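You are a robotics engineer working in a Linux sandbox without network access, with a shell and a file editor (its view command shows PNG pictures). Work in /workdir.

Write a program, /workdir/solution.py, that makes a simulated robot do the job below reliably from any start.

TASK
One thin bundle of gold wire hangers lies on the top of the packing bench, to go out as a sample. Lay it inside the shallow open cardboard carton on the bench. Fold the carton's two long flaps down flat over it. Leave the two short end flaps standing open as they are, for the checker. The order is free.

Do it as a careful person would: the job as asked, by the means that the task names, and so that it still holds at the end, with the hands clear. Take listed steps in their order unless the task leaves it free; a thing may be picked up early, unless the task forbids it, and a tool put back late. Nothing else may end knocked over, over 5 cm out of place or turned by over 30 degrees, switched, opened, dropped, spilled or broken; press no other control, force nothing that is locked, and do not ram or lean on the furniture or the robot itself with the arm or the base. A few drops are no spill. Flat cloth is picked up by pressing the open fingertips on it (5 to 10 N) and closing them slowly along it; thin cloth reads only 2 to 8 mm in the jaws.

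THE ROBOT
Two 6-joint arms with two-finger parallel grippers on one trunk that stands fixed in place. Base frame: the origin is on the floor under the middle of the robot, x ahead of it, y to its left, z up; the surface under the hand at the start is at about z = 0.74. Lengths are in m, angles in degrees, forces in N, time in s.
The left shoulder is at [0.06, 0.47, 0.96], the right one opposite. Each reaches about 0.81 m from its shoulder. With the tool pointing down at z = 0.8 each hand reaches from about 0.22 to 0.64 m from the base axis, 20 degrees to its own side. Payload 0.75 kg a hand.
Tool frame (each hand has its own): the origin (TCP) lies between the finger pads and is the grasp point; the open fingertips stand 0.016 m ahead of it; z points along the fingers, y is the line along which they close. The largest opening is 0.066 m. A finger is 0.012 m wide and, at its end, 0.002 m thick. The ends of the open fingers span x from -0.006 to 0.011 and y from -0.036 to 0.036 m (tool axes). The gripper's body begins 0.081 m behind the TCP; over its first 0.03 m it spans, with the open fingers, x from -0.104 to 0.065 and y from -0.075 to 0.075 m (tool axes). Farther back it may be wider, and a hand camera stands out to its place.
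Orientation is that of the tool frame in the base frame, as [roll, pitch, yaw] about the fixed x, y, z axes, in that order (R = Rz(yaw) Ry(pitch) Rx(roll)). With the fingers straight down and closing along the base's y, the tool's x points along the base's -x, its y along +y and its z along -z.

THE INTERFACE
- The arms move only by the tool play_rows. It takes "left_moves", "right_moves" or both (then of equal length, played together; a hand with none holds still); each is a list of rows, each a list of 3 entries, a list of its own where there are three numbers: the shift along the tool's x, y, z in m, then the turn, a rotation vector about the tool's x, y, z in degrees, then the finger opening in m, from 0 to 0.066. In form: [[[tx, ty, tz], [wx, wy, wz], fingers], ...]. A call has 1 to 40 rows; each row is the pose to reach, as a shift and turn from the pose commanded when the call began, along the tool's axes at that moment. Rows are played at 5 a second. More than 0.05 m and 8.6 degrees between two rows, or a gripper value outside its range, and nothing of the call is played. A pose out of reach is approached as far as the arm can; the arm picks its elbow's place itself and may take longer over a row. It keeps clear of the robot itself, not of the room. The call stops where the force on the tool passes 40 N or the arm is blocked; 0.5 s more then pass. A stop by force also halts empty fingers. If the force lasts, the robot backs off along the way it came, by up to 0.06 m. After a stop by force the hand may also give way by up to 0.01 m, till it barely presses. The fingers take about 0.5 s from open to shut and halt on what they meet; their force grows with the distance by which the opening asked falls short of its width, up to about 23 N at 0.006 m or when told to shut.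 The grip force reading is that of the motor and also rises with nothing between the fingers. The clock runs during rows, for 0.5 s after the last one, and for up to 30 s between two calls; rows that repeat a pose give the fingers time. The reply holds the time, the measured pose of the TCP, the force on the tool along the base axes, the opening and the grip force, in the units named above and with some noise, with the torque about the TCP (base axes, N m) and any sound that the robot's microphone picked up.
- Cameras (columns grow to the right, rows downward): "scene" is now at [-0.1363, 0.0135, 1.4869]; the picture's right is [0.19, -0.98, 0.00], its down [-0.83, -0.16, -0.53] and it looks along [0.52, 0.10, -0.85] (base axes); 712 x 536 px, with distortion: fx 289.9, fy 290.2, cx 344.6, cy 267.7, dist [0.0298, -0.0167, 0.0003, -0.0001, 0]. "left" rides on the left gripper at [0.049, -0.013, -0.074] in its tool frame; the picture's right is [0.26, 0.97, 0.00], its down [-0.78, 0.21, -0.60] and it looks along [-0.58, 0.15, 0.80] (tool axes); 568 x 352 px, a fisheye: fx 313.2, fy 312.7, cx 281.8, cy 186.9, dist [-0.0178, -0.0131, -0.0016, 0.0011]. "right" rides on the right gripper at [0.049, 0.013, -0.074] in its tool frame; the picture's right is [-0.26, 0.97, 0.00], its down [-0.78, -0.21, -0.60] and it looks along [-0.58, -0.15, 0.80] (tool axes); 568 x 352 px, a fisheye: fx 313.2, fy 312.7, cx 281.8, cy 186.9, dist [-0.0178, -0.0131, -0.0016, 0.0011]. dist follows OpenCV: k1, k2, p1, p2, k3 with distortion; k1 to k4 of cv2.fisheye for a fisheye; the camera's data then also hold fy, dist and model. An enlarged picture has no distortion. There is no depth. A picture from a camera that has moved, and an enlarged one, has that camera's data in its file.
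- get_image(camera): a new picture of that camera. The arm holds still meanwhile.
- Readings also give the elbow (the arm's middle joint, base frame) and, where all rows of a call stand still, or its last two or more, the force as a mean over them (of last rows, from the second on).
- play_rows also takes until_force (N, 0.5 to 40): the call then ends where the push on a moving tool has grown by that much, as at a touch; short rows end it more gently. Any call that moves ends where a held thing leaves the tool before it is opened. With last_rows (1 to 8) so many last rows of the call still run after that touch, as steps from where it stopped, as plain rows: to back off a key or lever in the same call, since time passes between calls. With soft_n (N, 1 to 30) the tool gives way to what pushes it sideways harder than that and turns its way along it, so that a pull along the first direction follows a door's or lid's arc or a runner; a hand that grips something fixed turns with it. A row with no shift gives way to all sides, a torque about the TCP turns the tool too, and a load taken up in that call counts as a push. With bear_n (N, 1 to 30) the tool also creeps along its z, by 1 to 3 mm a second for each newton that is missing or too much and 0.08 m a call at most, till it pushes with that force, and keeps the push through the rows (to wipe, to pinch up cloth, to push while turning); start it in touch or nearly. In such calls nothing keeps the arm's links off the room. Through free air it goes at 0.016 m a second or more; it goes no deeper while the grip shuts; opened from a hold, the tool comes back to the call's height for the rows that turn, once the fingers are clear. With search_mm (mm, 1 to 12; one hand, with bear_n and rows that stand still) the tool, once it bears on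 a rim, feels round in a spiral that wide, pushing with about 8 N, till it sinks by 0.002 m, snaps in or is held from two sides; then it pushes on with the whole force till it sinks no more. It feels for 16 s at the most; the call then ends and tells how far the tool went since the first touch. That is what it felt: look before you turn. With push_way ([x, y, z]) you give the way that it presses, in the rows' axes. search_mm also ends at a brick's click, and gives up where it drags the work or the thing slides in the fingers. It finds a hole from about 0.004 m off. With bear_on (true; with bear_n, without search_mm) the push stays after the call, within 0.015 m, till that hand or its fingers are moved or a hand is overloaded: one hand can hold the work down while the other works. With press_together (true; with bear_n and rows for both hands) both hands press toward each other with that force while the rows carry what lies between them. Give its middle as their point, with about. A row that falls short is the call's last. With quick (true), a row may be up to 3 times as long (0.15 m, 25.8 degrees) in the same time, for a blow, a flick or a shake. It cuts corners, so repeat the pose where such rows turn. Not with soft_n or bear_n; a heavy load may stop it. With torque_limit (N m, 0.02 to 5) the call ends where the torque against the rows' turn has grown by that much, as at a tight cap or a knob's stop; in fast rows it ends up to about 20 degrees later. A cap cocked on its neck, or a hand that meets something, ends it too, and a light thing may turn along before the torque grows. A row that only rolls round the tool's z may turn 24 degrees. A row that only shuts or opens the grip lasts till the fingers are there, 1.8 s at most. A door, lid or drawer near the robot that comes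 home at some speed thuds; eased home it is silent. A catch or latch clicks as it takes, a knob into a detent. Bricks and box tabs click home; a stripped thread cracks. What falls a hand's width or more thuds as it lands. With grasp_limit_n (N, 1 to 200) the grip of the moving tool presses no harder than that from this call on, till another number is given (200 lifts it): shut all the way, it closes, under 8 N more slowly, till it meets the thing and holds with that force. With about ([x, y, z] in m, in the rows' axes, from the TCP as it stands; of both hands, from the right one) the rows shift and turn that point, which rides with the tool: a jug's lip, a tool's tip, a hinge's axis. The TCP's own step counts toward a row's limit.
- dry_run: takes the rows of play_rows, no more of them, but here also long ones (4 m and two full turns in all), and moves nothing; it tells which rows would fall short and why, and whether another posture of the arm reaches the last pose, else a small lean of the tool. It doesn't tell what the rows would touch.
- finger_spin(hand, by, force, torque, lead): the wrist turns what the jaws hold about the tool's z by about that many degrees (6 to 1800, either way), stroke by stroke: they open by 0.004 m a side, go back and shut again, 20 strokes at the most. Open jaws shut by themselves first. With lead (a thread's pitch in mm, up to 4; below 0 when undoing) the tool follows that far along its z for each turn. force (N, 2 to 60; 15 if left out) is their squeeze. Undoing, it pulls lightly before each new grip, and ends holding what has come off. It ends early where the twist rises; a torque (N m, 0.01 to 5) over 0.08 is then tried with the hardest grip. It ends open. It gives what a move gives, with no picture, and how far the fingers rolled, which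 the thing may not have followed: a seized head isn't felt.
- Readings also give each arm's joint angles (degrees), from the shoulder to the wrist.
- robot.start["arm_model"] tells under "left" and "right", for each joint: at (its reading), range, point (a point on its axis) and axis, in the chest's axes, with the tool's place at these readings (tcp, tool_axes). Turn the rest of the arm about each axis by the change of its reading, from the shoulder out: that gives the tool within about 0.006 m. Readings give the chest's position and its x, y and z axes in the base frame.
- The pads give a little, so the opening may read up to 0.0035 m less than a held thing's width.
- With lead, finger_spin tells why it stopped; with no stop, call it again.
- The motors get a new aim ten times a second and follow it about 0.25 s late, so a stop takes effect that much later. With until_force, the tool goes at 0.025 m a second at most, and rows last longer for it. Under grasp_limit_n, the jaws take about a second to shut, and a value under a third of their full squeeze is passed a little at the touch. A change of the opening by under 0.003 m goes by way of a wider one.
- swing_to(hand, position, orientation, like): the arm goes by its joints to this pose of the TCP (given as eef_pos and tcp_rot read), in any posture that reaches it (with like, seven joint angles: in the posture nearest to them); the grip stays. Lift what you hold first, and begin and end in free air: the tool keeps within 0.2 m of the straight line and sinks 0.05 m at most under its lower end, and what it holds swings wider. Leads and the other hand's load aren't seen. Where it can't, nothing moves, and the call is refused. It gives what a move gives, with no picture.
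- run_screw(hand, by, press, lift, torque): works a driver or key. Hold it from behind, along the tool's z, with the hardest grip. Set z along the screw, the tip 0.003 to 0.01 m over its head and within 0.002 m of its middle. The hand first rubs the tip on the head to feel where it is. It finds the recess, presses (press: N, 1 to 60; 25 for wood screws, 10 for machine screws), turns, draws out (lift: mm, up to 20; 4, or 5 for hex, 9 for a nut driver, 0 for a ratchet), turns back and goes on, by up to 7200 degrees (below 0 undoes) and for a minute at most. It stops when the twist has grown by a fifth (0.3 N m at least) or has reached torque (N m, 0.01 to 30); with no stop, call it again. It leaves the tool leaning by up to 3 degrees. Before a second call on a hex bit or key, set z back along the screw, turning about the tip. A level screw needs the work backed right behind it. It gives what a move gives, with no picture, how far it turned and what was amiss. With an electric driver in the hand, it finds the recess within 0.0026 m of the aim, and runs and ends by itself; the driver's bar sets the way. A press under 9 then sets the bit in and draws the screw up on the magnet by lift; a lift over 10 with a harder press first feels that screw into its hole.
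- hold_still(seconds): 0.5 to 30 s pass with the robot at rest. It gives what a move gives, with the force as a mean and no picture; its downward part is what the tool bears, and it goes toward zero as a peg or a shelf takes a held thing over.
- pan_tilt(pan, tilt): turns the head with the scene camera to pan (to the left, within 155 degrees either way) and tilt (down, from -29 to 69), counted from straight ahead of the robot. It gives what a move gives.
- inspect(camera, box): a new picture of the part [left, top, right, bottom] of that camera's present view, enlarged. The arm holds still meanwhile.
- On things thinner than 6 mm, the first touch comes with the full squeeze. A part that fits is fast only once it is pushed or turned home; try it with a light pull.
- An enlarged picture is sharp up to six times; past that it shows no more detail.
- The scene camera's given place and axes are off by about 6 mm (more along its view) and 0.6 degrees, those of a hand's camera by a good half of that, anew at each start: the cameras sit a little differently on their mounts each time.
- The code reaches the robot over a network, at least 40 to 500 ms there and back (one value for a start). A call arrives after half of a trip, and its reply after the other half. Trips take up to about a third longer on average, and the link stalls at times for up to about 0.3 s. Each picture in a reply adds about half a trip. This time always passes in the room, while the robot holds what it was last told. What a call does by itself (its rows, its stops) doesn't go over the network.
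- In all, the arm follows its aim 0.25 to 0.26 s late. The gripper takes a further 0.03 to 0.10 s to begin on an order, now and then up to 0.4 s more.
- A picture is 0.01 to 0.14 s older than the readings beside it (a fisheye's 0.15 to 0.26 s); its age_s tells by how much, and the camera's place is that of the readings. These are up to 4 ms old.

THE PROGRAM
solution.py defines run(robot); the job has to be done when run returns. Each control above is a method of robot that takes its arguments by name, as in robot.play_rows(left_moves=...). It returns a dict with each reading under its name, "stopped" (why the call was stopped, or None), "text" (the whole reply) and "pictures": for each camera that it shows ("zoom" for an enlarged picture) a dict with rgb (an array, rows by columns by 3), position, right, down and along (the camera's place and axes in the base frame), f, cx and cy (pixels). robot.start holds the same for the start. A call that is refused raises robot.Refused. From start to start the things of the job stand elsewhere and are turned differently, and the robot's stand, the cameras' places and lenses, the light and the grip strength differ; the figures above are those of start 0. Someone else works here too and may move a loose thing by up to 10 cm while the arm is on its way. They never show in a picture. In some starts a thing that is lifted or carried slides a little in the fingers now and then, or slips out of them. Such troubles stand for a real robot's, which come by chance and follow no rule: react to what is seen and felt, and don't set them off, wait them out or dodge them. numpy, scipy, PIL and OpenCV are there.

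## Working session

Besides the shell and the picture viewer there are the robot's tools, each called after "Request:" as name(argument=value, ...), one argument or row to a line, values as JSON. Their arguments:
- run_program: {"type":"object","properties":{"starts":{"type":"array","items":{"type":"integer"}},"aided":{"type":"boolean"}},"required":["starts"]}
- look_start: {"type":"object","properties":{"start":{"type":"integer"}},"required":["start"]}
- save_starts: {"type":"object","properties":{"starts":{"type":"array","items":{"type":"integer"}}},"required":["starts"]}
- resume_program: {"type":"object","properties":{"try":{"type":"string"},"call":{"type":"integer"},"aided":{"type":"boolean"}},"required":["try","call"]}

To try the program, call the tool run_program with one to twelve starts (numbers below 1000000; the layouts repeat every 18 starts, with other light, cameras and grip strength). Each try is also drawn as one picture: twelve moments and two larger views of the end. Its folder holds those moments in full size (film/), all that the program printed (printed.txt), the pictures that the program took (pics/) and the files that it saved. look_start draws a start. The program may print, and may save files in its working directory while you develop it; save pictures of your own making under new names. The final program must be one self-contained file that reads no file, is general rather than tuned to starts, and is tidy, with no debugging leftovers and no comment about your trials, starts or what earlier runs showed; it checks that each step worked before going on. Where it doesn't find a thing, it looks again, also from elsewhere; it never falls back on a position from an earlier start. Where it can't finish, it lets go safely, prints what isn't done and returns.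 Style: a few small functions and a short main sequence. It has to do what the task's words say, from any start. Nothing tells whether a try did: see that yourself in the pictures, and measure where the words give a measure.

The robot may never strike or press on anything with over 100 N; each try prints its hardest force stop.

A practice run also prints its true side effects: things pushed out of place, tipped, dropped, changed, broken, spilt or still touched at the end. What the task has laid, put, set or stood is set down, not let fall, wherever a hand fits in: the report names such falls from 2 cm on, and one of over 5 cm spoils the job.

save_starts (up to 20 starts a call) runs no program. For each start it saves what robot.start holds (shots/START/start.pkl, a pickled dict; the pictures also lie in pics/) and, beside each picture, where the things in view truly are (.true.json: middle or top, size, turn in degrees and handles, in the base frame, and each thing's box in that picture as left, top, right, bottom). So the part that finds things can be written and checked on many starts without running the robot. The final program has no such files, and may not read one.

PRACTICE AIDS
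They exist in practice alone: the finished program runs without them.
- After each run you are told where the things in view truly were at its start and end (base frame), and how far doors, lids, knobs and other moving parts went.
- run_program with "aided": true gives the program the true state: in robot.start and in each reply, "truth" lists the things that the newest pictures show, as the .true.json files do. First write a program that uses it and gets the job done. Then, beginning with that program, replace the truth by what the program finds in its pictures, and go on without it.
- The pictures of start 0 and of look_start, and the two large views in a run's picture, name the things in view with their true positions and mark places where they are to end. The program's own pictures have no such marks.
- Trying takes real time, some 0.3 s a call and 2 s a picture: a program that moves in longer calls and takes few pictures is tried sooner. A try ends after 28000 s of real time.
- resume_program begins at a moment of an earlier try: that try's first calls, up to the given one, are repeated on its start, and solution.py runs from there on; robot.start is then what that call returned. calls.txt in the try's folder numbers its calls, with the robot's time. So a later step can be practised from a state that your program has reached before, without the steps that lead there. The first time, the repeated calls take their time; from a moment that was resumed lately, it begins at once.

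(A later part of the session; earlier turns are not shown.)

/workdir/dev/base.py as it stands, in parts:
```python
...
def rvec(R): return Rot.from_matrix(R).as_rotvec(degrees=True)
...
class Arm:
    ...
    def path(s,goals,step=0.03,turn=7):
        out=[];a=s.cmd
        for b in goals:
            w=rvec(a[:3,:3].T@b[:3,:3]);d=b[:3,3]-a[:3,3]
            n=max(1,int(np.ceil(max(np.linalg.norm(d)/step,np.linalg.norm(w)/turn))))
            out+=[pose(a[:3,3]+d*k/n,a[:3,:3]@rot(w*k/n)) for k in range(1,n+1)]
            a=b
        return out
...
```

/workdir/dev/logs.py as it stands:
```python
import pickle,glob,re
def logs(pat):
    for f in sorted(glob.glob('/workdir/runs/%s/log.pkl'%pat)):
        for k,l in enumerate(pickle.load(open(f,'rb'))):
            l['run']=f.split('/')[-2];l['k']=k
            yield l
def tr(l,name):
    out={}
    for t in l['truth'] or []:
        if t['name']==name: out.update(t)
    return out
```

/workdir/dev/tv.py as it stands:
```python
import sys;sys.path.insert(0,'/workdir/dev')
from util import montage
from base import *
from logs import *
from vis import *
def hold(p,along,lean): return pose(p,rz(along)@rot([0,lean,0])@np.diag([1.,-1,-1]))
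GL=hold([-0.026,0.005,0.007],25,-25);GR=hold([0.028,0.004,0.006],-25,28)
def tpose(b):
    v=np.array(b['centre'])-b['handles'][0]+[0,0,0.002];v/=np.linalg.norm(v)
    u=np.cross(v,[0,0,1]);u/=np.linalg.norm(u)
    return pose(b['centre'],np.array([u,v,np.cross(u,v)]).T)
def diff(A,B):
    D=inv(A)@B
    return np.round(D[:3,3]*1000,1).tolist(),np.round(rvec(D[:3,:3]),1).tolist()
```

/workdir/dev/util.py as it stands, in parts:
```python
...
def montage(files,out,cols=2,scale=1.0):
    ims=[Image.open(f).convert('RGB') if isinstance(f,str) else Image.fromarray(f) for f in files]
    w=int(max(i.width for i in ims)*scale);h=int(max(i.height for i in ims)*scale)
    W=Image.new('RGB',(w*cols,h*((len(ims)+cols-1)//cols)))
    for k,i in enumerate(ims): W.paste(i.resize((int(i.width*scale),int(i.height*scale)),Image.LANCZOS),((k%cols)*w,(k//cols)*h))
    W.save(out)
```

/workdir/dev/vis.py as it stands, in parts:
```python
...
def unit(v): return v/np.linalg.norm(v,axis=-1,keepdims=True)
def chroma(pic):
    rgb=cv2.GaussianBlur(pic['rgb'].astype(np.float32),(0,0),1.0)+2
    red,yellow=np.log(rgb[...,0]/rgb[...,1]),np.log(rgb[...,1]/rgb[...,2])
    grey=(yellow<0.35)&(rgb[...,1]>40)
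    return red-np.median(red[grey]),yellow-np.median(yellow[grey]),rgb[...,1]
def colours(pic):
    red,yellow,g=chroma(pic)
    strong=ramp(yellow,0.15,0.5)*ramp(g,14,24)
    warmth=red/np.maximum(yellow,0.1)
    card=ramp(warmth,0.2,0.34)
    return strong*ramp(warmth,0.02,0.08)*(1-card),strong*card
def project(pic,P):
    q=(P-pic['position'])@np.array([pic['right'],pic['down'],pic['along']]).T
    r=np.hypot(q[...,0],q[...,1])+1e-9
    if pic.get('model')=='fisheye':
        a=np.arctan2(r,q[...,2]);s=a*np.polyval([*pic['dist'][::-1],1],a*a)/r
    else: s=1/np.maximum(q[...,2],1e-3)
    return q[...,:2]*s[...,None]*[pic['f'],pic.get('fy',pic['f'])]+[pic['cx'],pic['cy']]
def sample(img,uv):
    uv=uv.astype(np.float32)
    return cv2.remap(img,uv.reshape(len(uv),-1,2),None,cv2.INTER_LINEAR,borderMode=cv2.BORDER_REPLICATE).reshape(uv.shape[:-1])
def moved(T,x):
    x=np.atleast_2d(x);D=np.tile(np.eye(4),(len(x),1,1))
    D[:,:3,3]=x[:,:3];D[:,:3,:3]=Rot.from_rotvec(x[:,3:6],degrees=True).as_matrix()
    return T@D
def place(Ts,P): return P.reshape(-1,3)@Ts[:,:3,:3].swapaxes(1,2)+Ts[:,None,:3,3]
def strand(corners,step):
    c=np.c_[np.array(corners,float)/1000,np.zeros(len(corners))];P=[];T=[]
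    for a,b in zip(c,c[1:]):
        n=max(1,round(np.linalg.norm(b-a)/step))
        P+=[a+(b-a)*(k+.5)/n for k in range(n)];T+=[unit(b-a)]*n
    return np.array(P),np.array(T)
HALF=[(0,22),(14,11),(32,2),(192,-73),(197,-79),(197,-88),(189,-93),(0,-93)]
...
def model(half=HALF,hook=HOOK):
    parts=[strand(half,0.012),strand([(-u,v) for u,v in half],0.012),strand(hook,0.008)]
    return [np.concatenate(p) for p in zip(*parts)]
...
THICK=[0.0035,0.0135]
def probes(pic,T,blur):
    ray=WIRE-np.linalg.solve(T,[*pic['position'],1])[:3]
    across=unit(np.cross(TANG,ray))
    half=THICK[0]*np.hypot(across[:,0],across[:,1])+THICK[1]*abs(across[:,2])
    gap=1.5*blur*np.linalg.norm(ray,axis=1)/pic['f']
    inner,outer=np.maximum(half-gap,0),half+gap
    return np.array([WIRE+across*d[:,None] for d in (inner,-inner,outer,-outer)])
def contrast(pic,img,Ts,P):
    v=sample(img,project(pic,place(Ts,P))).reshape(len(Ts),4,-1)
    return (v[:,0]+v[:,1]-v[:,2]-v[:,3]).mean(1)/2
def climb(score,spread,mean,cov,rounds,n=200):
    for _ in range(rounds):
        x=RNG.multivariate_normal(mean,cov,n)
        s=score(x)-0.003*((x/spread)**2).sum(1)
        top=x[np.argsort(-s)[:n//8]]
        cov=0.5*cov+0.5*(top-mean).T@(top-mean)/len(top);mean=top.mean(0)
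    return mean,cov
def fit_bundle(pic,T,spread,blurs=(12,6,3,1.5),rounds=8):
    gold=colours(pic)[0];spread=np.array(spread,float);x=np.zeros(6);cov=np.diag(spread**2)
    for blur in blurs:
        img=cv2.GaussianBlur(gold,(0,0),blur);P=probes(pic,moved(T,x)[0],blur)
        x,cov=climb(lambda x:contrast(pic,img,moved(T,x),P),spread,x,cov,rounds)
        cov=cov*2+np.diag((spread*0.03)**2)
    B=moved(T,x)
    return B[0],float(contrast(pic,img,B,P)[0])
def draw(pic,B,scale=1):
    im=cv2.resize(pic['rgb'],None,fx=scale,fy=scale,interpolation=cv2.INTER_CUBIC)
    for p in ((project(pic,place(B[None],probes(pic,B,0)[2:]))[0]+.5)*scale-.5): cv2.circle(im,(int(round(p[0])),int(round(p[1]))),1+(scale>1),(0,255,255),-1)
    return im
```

View /workdir/pics/m.png

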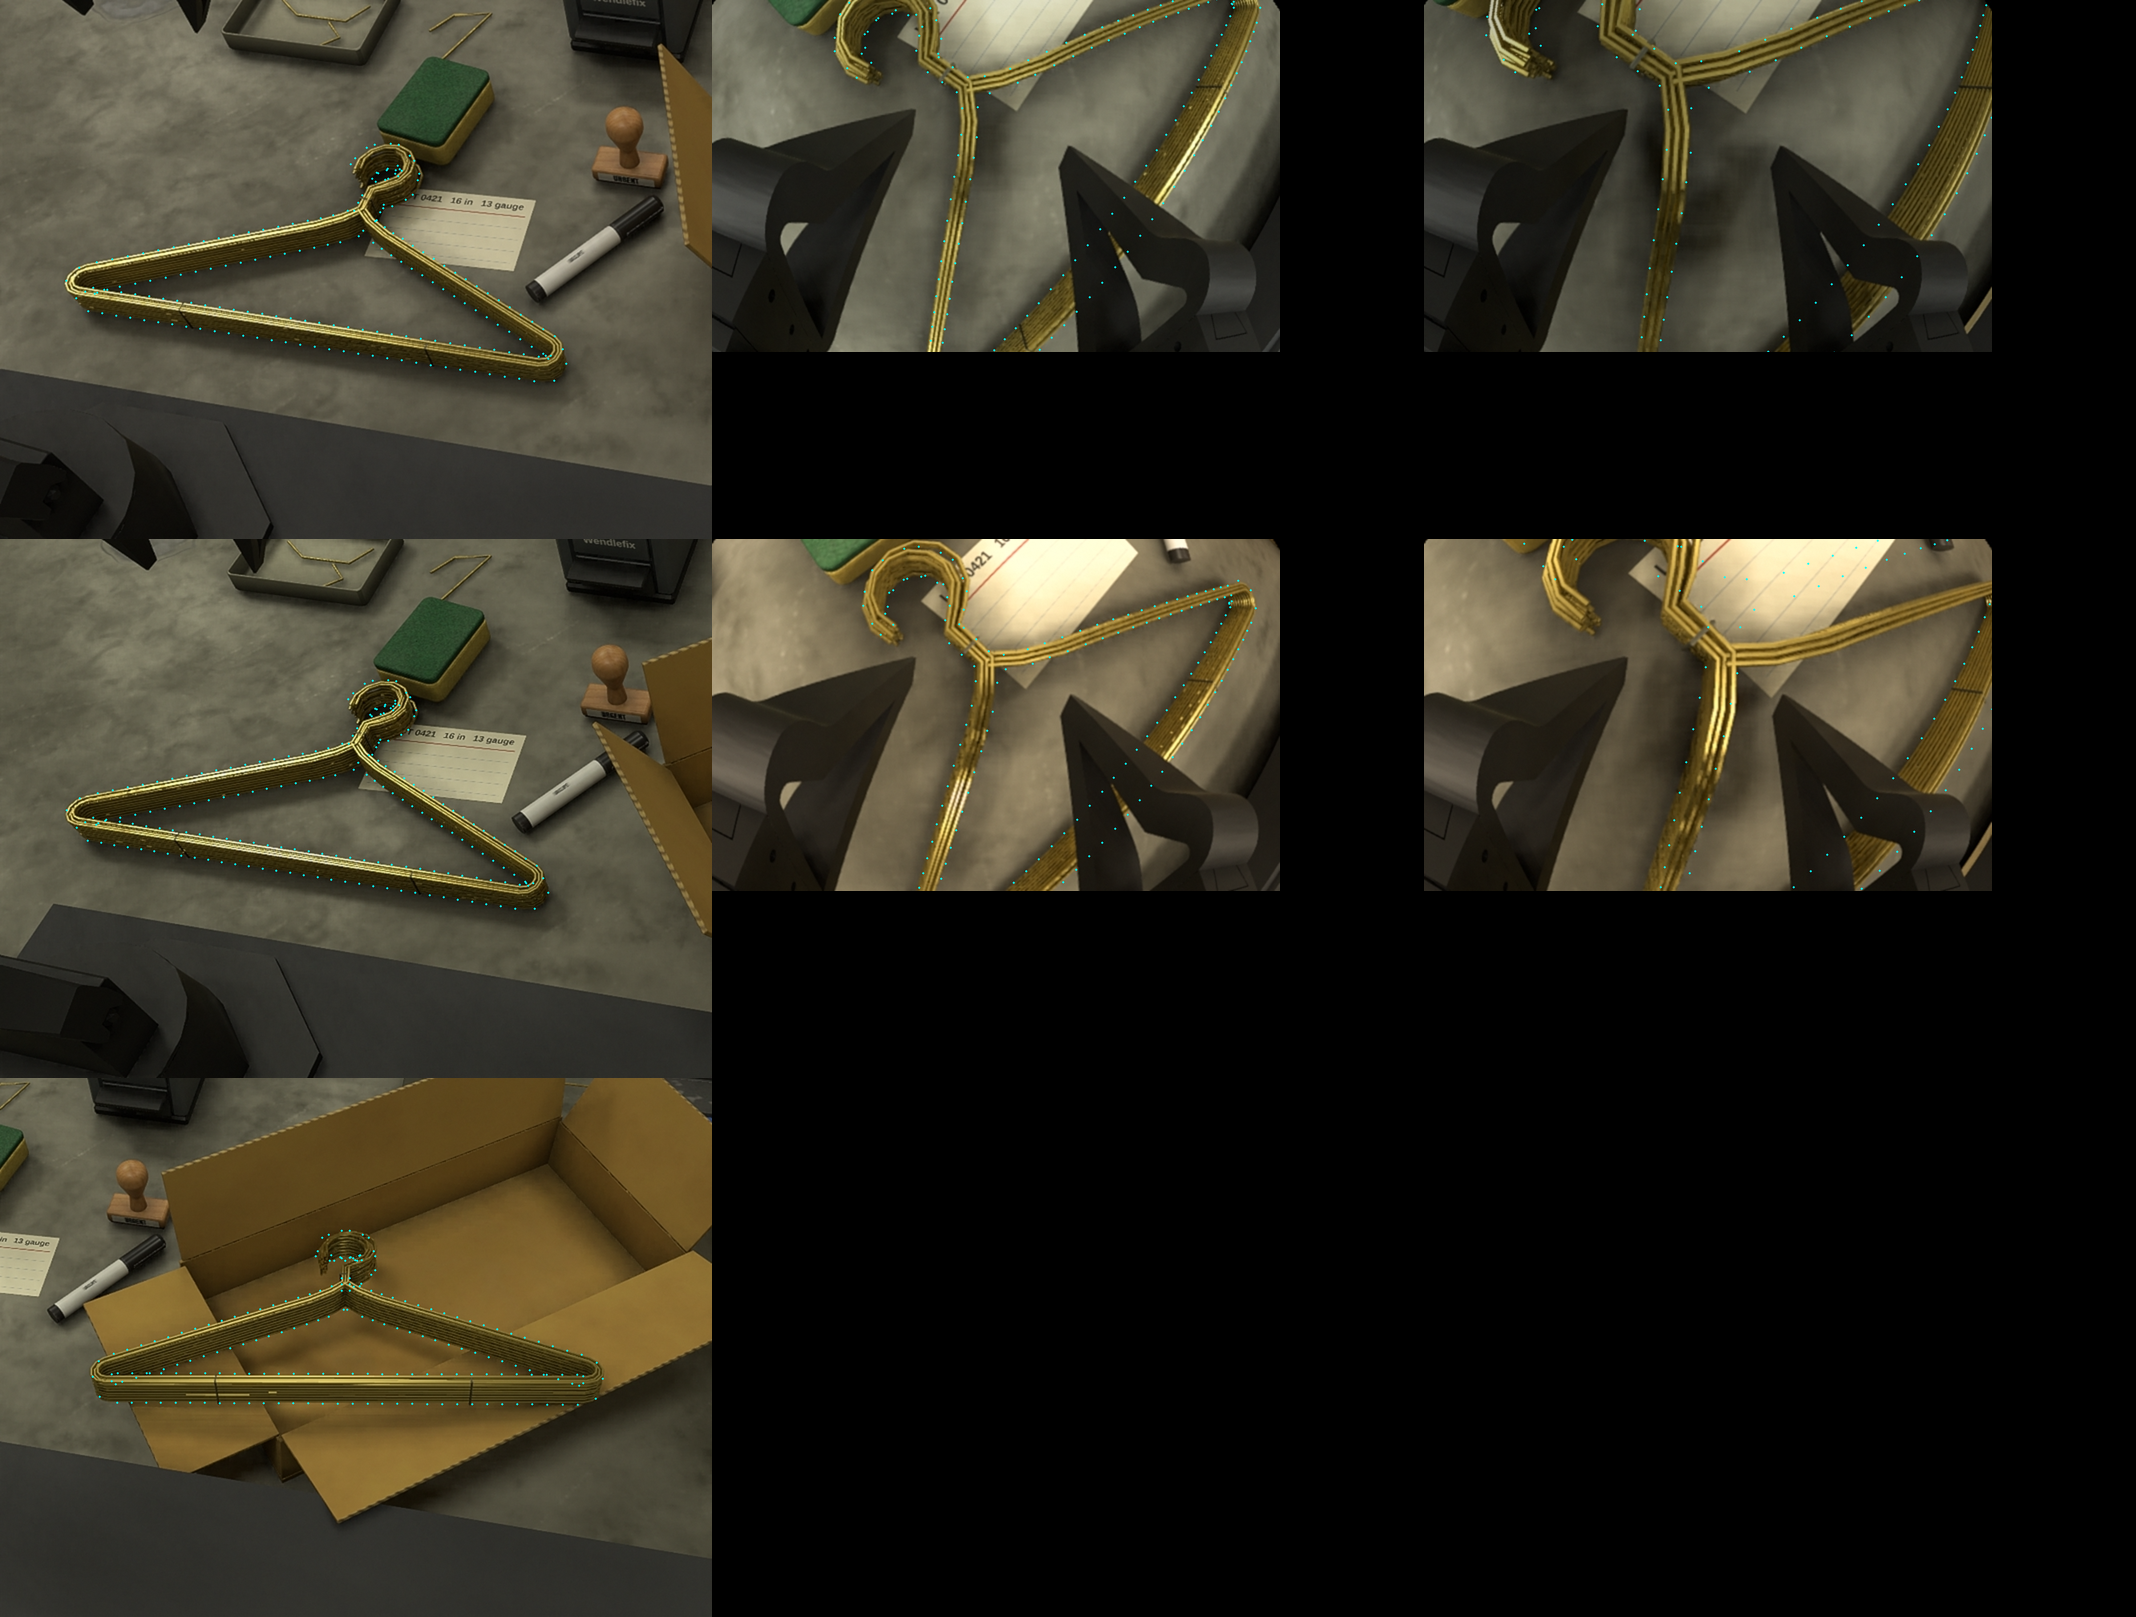

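```bash
cd /workdir; cat > dev/shape.py <<'E'
import sys;sys.path.insert(0,'/workdir/dev')
from tv import *
import vis
data=[]
for l in list(logs('009*'))+list(logs('010*')):
    if (l['tag'],l['cam']) in (('above','left'),('bundle','zoom'),('up','zoom')):
        T=tpose(tr(l,'thin hanger bundle'))
        B,s=fit_bundle(l['pic'],T,[.01,.01,.01,3,3,3])
        if s>0.35: data.append([l,T,B,cv2.GaussianBlur(colours(l['pic'])[0],(0,0),1.5)])
print(len(data))
def build(p):
    half=[(0,p[0]),(13,p[1]),(30,p[2]),(189,p[3]),(195,p[4]),(194,p[5]),(187,p[6]),(0,p[6])]
    hook=[(0,p[0]),(0,p[7])]+[(p[10]+p[8]*np.sin(a),p[9]-p[8]*np.cos(a)) for a in np.radians(np.arange(45,300,40))]
    parts=[strand(half,0.005),strand([(-u,v) for u,v in half],0.005),strand(hook,0.004)]
    vis.WIRE,vis.TANG=[np.concatenate(q) for q in zip(*parts)];vis.THICK[:]=[p[11]/1000,p[12]/1000]
def total(p):
    build(p);return np.mean([contrast(l['pic'],img,B[None],probes(l['pic'],B,1.5))[0] for l,T,B,img in data])
p=np.array([22,11,3,-72,-78,-88,-92,48,22,72,0,3.5,13.5])
for it in range(5):
    build(p)
    for d in data: d[2]=fit_bundle(d[0]['pic'],d[2],[.003,.003,.003,1,1,1],blurs=(3,1.5),rounds=8)[0]
    for k in range(len(p)):
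        c=[total(p+np.eye(len(p))[k]*e) for e in np.arange(-2,2.1,0.25)]
        p=p+np.eye(len(p))[k]*np.arange(-2,2.1,0.25)[np.argmax(c)]
    print(p.tolist(),round(max(c),3))
for l,T,B,img in data: print(l['run'],l['tag'],diff(T,B))
build(p)
montage([draw(d[0]['pic'],d[2],2) for d in data[:6]],'/workdir/pics/m.png',cols=2,scale=0.7)
E
python dev/shape.py
```

```text
25
[24.0, 12.75, 3.0, -71.25, -79.0, -86.25, -92.5, 46.5, 20.25, 72.0, 1.25, 2.75, 13.0] 0.536
[24.25, 13.0, 2.75, -71.0, -79.0, -86.25, -92.5, 46.75, 20.25, 72.25, 1.0, 2.75, 12.75] 0.549
[24.0, 13.25, 2.75, -71.0, -79.0, -86.25, -92.5, 46.75, 20.25, 72.0, 0.75, 3.0, 12.25] 0.556
[23.75, 13.0, 2.75, -70.75, -79.0, -86.25, -92.5, 46.75, 20.25, 72.0, 0.75, 3.25, 11.75] 0.561
[23.75, 13.0, 2.75, -70.75, -79.0, -86.25, -92.5, 45.5, 20.25, 72.25, 0.5, 3.25, 11.75] 0.562
009_start0 bundle ([-4.4, 2.6, -4.6], [0.8, 1.5, 1.3])
009_start0 above ([7.3, 9.9, 9.6], [0.6, -3.2, 1.4])
009_start0 up ([-10.0, 4.8, -11.3], [0.9, 2.1, 2.2])
010_start19 bundle ([3.9, 0.7, -6.8], [1.0, 1.4, 0.8])
010_start19 above ([-4.2, 4.8, -10.3], [0.8, -1.6, 2.4])
010_start19 up ([-0.0, 4.0, -10.7], [1.5, 2.9, 1.3])
010_start21 bundle ([-4.4, 6.9, -6.8], [0.4, 1.2, 0.5])
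010_start21 above ([-15.2, -12.1, -13.6], [1.4, 5.1, -5.1])
010_start21 up ([-5.9, 7.2, -13.2], [1.6, -3.8, 0.7])
010_start21 bundle ([-4.3, 4.4, -2.7], [-0.3, -1.6, 1.0])
010_start23 bundle ([-0.1, -0.2, -2.0], [0.4, 1.4, 1.2])
010_start23 above ([-9.2, 5.9, 1.1], [2.1, 0.1, 4.6])
010_start23 bundle ([0.6, -0.2, -2.1], [0.6, 1.3, 0.9])
010_start23 above ([-7.4, 5.6, 1.1], [2.4, 0.0, 4.4])
010_start23 bundle ([0.4, -0.5, -1.6], [0.5, 1.2, 1.1])
010_start23 above ([-7.8, 4.9, 1.1], [2.0, 0.1, 4.4])
010_start23 up ([-6.5, 5.3, -5.9], [1.4, 2.9, 1.7])
010_start28 bundle ([1.8, 7.6, -9.5], [0.5, 1.7, 1.5])
010_start28 above ([-3.5, 6.0, 1.8], [0.4, -0.8, 2.1])
010_start28 up ([-1.0, 9.5, -13.8], [1.2, 2.3, 2.2])
010_start28 bundle ([1.7, 5.8, -2.0], [0.6, 2.3, 1.4])
010_start29 above ([7.8, 1.2, 5.6], [0.3, -1.0, -0.1])
010_start30 bundle ([4.6, 8.1, 1.2], [1.2, 0.6, 0.7])
010_start30 above ([0.9, 2.4, 3.1], [2.2, 0.5, -2.9])
010_start30 up ([-0.3, 13.0, -3.7], [1.8, 0.1, 1.0])
```

```bash
cd /workdir; python - <<'E'
import sys;sys.path.insert(0,'/workdir/dev')
from tv import *
import vis
p=[23.75, 13.0, 2.75, -70.75, -79.0, -86.25, -92.5, 46.5, 20.25, 72.25, 0.5, 3.25, 13.5]
half=[(0,p[0]),(13,p[1]),(30,p[2]),(189,p[3]),(195,p[4]),(194,p[5]),(187,p[6]),(0,p[6])]
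hook=[(0,p[0]),(0,p[7])]+[(p[10]+p[8]*np.sin(a),p[9]-p[8]*np.cos(a)) for a in np.radians(np.arange(45,300,40))]
vis.WIRE,vis.TANG=model(half,hook)
ims=[]
for l in list(logs('010_start28')):
    if (l['tag'],l['cam']) in (('bundle','zoom'),('up','zoom')) and len(ims)<4:
        T=tpose(tr(l,'thin hanger bundle'))
        B,s=fit_bundle(l['pic'],T,[.01,.01,.01,3,3,3]);print(diff(T,B))
        g=colours(l['pic'])[0]
        ims+=[draw(l['pic'],B,3)[350:1300,100:2100],draw(dict(l['pic'],rgb=np.dstack([g*255]*3).astype(np.uint8)),B,3)[350:1300,100:2100]]
montage(ims[:3],'pics/m.png',cols=1,scale=0.8)
E
```

```text
([0.8, 10.5, -12.4], [1.2, 1.1, 1.0])
([-1.2, 11.4, -15.0], [1.6, 1.7, 1.4])
```

View /workdir/pics/m.png

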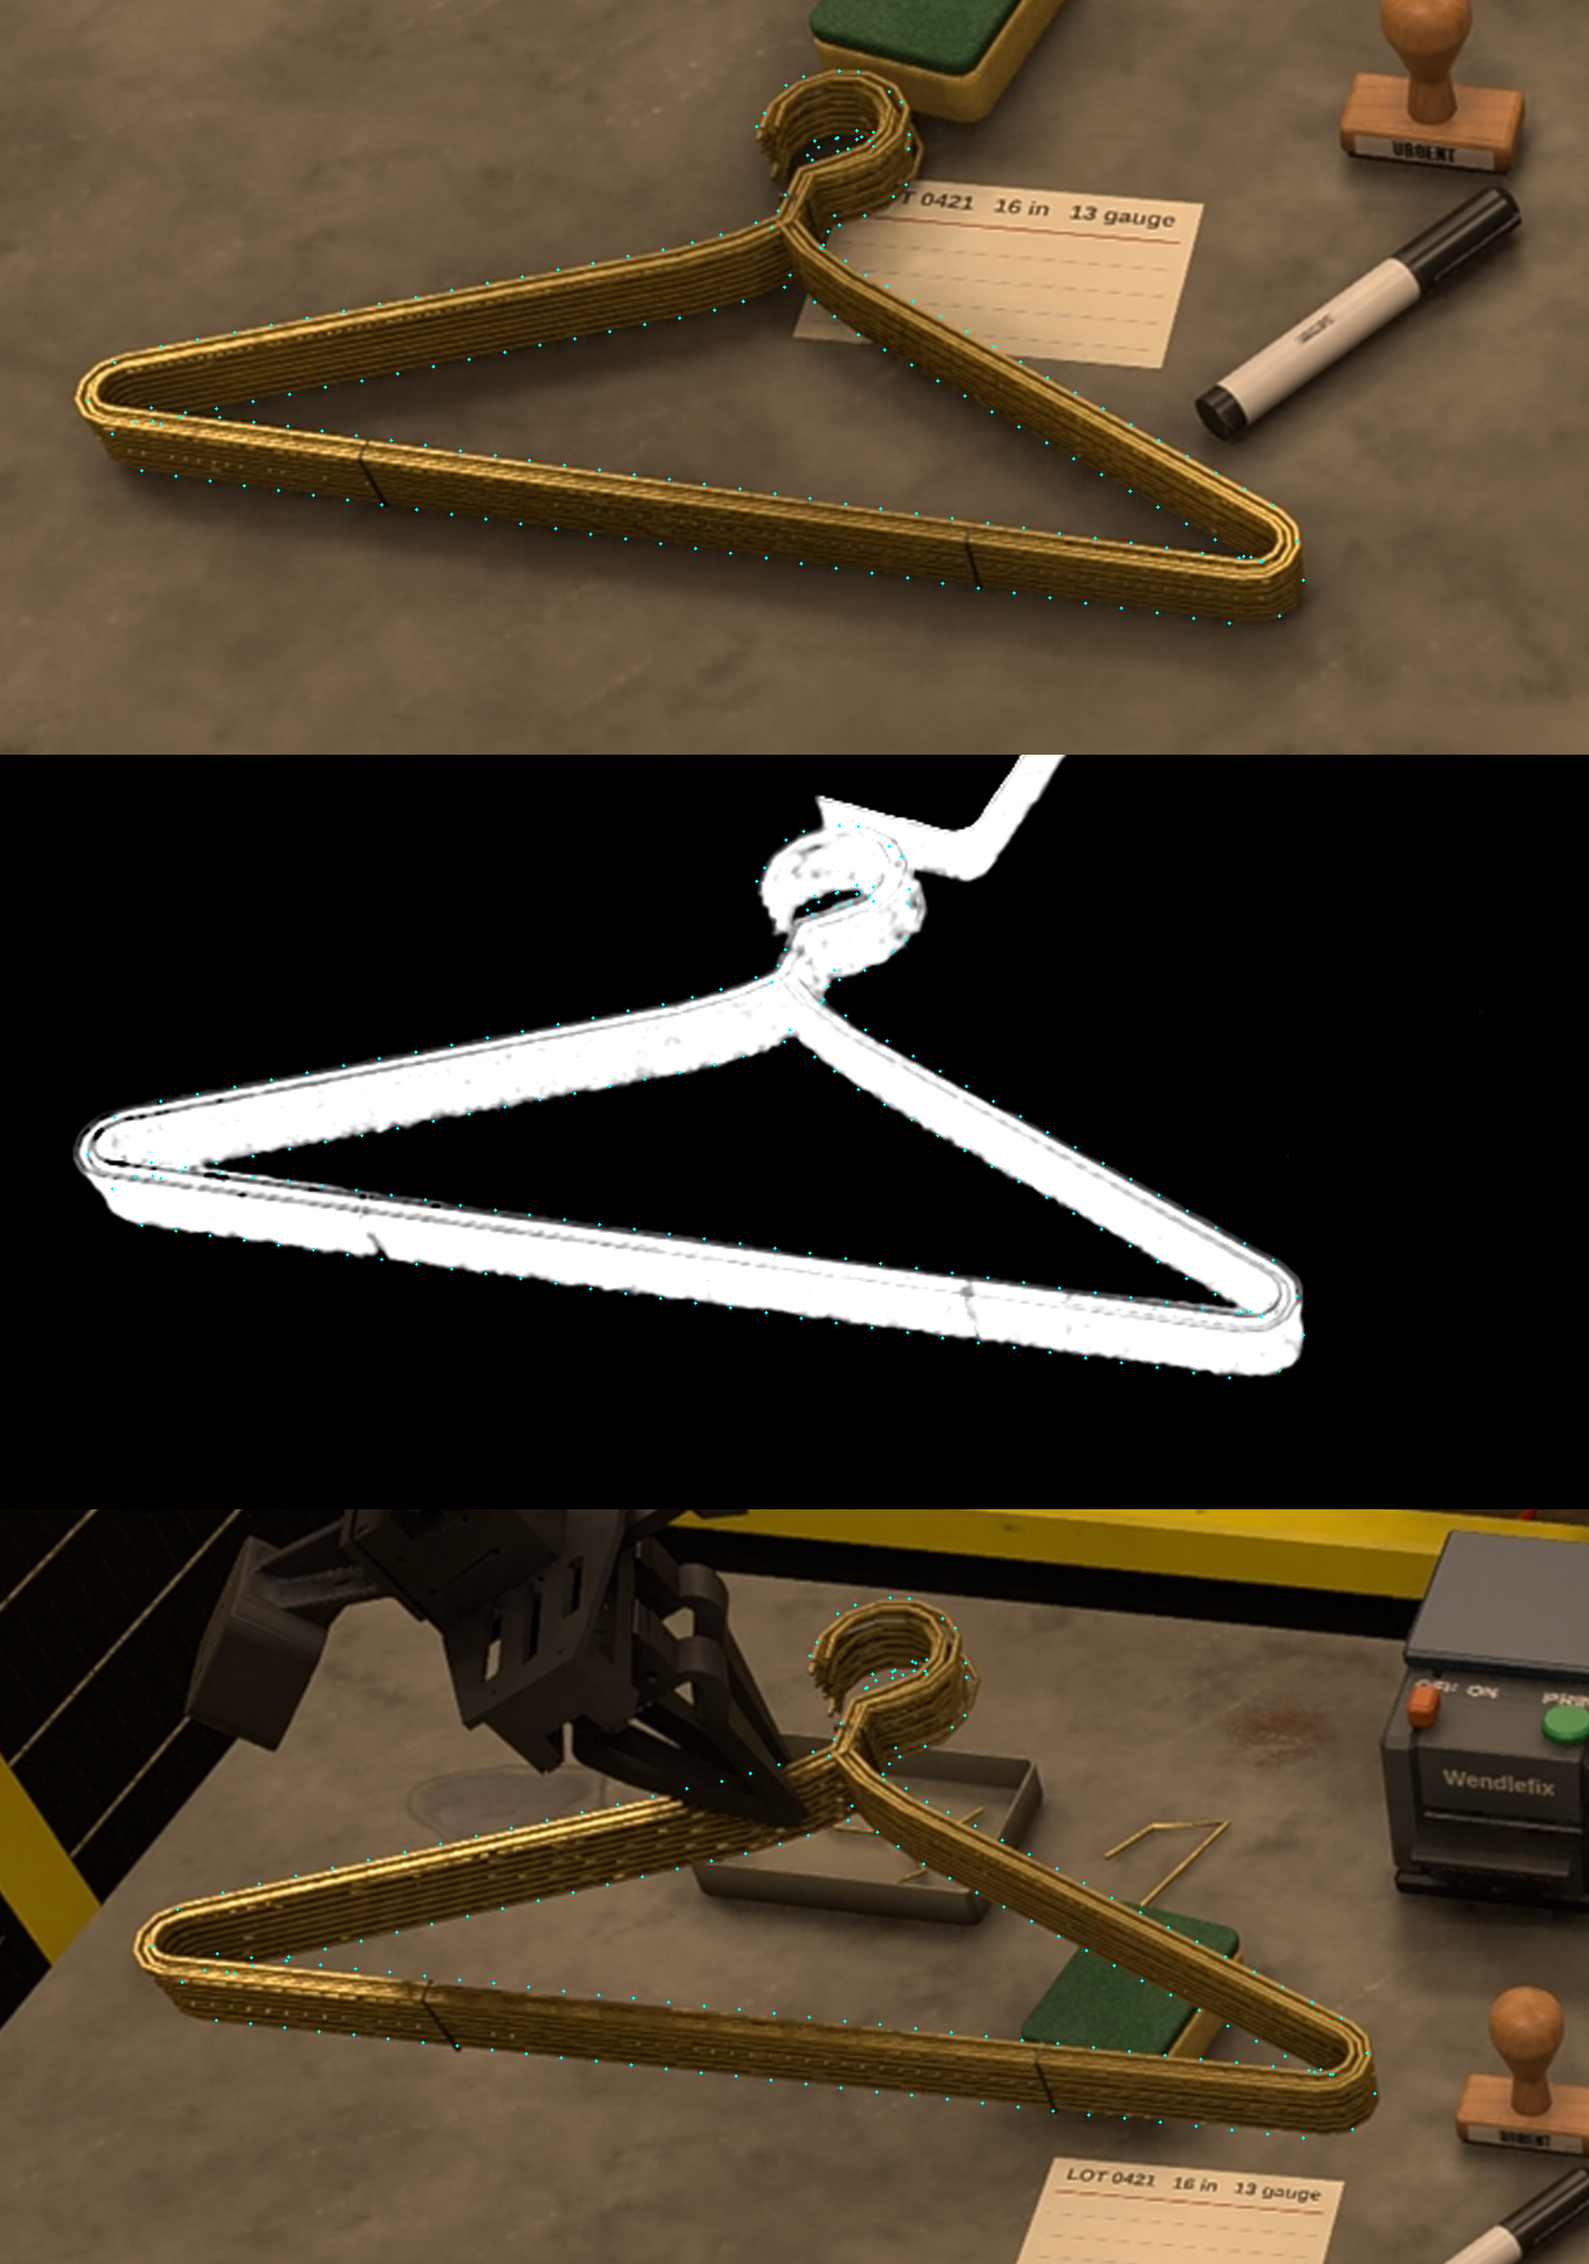

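```bash
cd /workdir; python - <<'E'
s=open('dev/vis.py').read()
s=s.replace("(0,0),1.0)+2","(0,0),0.7)+2")
a=s.index("HALF=");b=s.index("def climb")
s=s[:a]+'''HALF=[(0,24),(13,13),(30,3),(189,-71),(193,-75),(195,-80),(195,-85),(192,-90),(187,-92.5),(0,-92.5)]
HOOK=[(0,24),(0,46)]+[(0.5+20*np.sin(a),72-20*np.cos(a)) for a in np.radians(np.arange(45,300,40))]
def model(half=HALF,hook=HOOK):
    parts=[strand(half,0.008),strand([(-u,v) for u,v in half],0.008),strand(hook,0.008)]
    return [np.concatenate(p) for p in zip(*parts)]
WIRE,TANG=model()
THICK=[0.0032,0.012]
def probes(pic,T,blur):
    ray=WIRE-np.linalg.solve(T,[*pic['position'],1])[:3];far=np.linalg.norm(ray,axis=1)
    across=unit(np.cross(TANG,ray))
    half=THICK[0]*np.hypot(across[:,0],across[:,1])+THICK[1]*abs(across[:,2])
    gap=1.5*blur*far/pic['f']
    inner,outer=np.maximum(half-gap,0),half+gap
    uv=project(pic,place(T[None],WIRE))[0]
    seen=((uv>0)&(uv<pic['rgb'].shape[1::-1])).all(1)
    weight=(seen+1e-6)/far
    return np.array([WIRE+across*d[:,None] for d in (inner,-inner,outer,-outer)]),weight/weight.sum()
def contrast(pic,img,Ts,PW):
    v=sample(img,project(pic,place(Ts,PW[0]))).reshape(len(Ts),4,-1)
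    return (v[:,0]+v[:,1]-v[:,2]-v[:,3])@PW[1]/2
'''+s[b:]
s=s.replace("probes(pic,B,0)[2:]","probes(pic,B,0)[0][2:]")
open('dev/vis.py','w').write(s)
E
cat > dev/t1.py <<'E'
import sys;sys.path.insert(0,'/workdir/dev')
from tv import *
ims=[];rng=np.random.default_rng(1)
want=eval(sys.argv[1]);spread=np.array(eval(sys.argv[2]),float);blurs=eval(sys.argv[3])
for l in list(logs('009*'))+list(logs('01*')):
    if (l['tag'],l['cam']) in want:
        b=tr(l,'thin hanger bundle')
        if not b: continue
        T=tpose(b);t=time.time()
        res=[fit_bundle(l['pic'],moved(T,rng.normal(size=6)*spread*0.8*(k>0))[0],spread,blurs) for k in range(4)]
        B,s=max(res,key=lambda r:r[1])
        print(l['run'],l['tag'],diff(T,B),[round(r[1],2) for r in res],[round(float(np.abs(r[0]-B)[:3,3].max()*1000),1) for r in res],[round(float(np.abs(rvec(r[0][:3,:3].T@B[:3,:3])).max()),1) for r in res],round((time.time()-t)/4,2))
        ims.append(draw(l['pic'],B,1))
montage(ims[:12],'/workdir/pics/m.png',cols=3,scale=0.9)
E
python dev/t1.py "[('handover','right'),('in','right')]" "[.01,.01,.01,3,3,3]" "(16,8,4,2)"
```

```text
009_start0 handover ([-2.2, -6.2, -0.2], [1.5, -5.4, 2.0]) [0.34, 0.34, 0.33, 0.34] [0.2, 0.2, 0.2, 0.0] [0.1, 0.1, 0.1, 0.0] 0.47
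009_start0 in ([10.2, -6.8, 5.6], [-0.2, 2.4, -0.7]) [0.2, 0.13, 0.21, 0.21] [0.5, 21.1, 0.0, 0.3] [0.3, 9.7, 0.0, 0.1] 0.48
010_start19 handover ([8.9, -6.0, 1.9], [6.9, -7.5, 3.2]) [0.36, 0.36, 0.36, 0.35] [0.1, 0.2, 0.0, 0.1] [0.1, 0.1, 0.0, 0.1] 0.47
010_start19 in ([8.4, -4.0, 4.3], [2.4, -2.1, -0.4]) [0.23, 0.23, 0.23, 0.23] [0.5, 0.3, 0.0, 2.2] [0.2, 0.9, 0.0, 1.0] 0.46
010_start23 handover ([8.5, -6.5, 5.8], [0.9, -2.8, -2.8]) [0.34, 0.33, 0.31, 0.3] [0.0, 0.2, 1.4, 1.2] [0.0, 0.1, 2.4, 2.6] 0.47
010_start23 in ([3.7, 2.6, 2.8], [-5.2, 0.6, -3.5]) [0.22, 0.27, 0.22, 0.19] [9.2, 0.0, 6.6, 16.6] [7.3, 0.0, 2.7, 9.7] 0.48
010_start28 handover ([-0.7, -2.4, 3.7], [2.5, -3.5, 1.5]) [0.41, 0.43, 0.43, 0.4] [0.8, 0.0, 0.4, 0.8] [0.5, 0.0, 0.3, 0.6] 0.49
010_start28 in ([-1.1, 0.1, 3.3], [1.0, -1.5, 0.5]) [0.29, 0.31, 0.27, 0.31] [1.7, 0.0, 5.5, 0.6] [0.9, 0.0, 2.1, 0.8] 0.49
010_start29 handover ([12.8, -10.0, 5.0], [3.0, -5.5, -0.0]) [0.28, 0.26, 0.28, 0.28] [0.8, 3.9, 0.0, 0.6] [0.4, 2.8, 0.0, 0.5] 0.46
010_start29 in ([21.9, -13.5, 9.1], [1.5, -4.2, -3.0]) [0.18, 0.18, 0.18, 0.18] [0.0, 0.6, 0.3, 0.3] [0.0, 0.7, 1.0, 1.0] 0.46
010_start30 handover ([5.8, 4.4, -1.4], [1.9, -4.0, 4.3]) [0.39, 0.4, 0.39, 0.39] [0.6, 0.0, 0.5, 0.8] [0.4, 0.0, 0.2, 0.4] 0.47
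010_start30 in ([10.3, 2.9, 0.1], [2.0, -3.5, 2.7]) [0.26, 0.25, 0.25, 0.26] [0.2, 0.6, 0.5, 0.0] [0.1, 0.5, 0.1, 0.0] 0.47
```

View /workdir/pics/m.png

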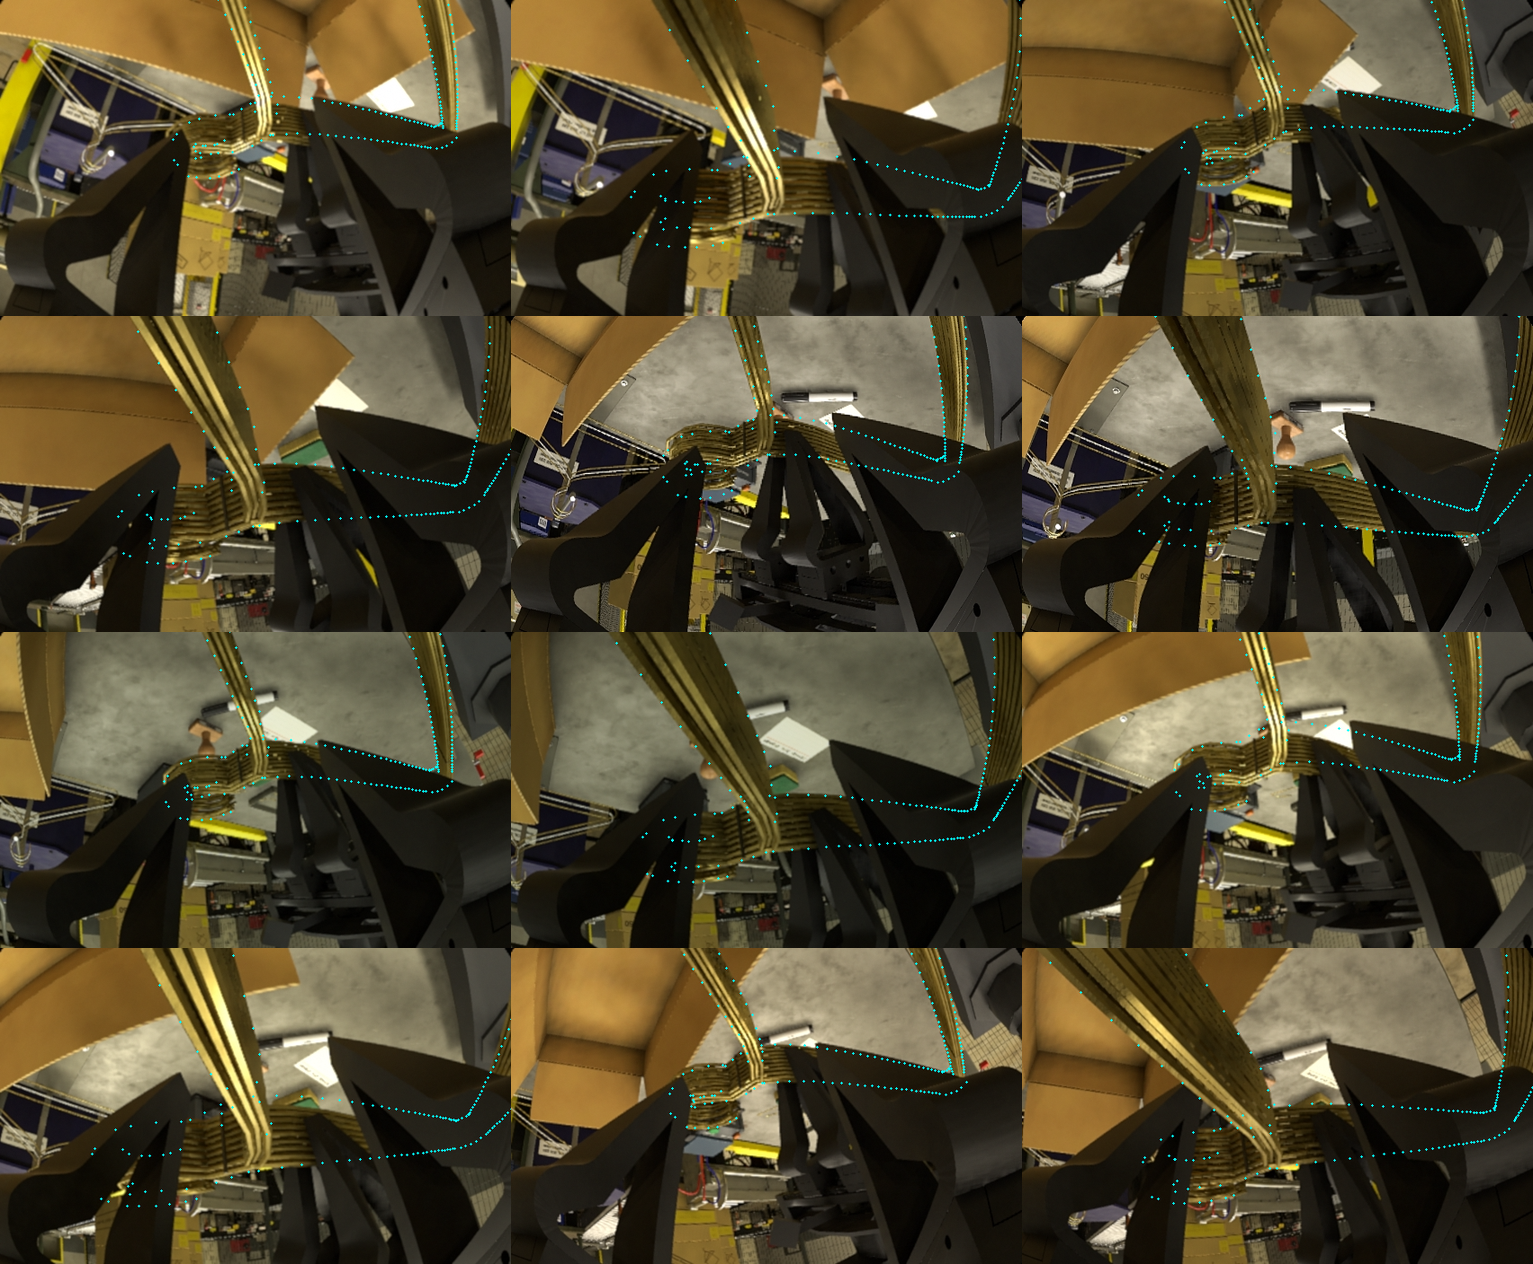

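```bash
cd /workdir; python - <<'E'
import sys;sys.path.insert(0,'/workdir/dev')
from tv import *
ims=[]
for l in list(logs('009*'))+list(logs('01*')):
    if (l['tag'],l['cam'])==('handover','right'):
        T=tpose(tr(l,'thin hanger bundle'))
        B,s=fit_bundle(l['pic'],T,[.01,.01,.01,3,3,3],(16,8,4,2))
        g=colours(l['pic'])[0]
        ims+=[draw(l['pic'],B,2)[:420,250:],draw(dict(l['pic'],rgb=np.dstack([g*200]*3).astype(np.uint8)),B,2)[:420,250:]]
montage(ims,'pics/m.png',cols=2,scale=0.85)
E
```

```text
(no output)
```

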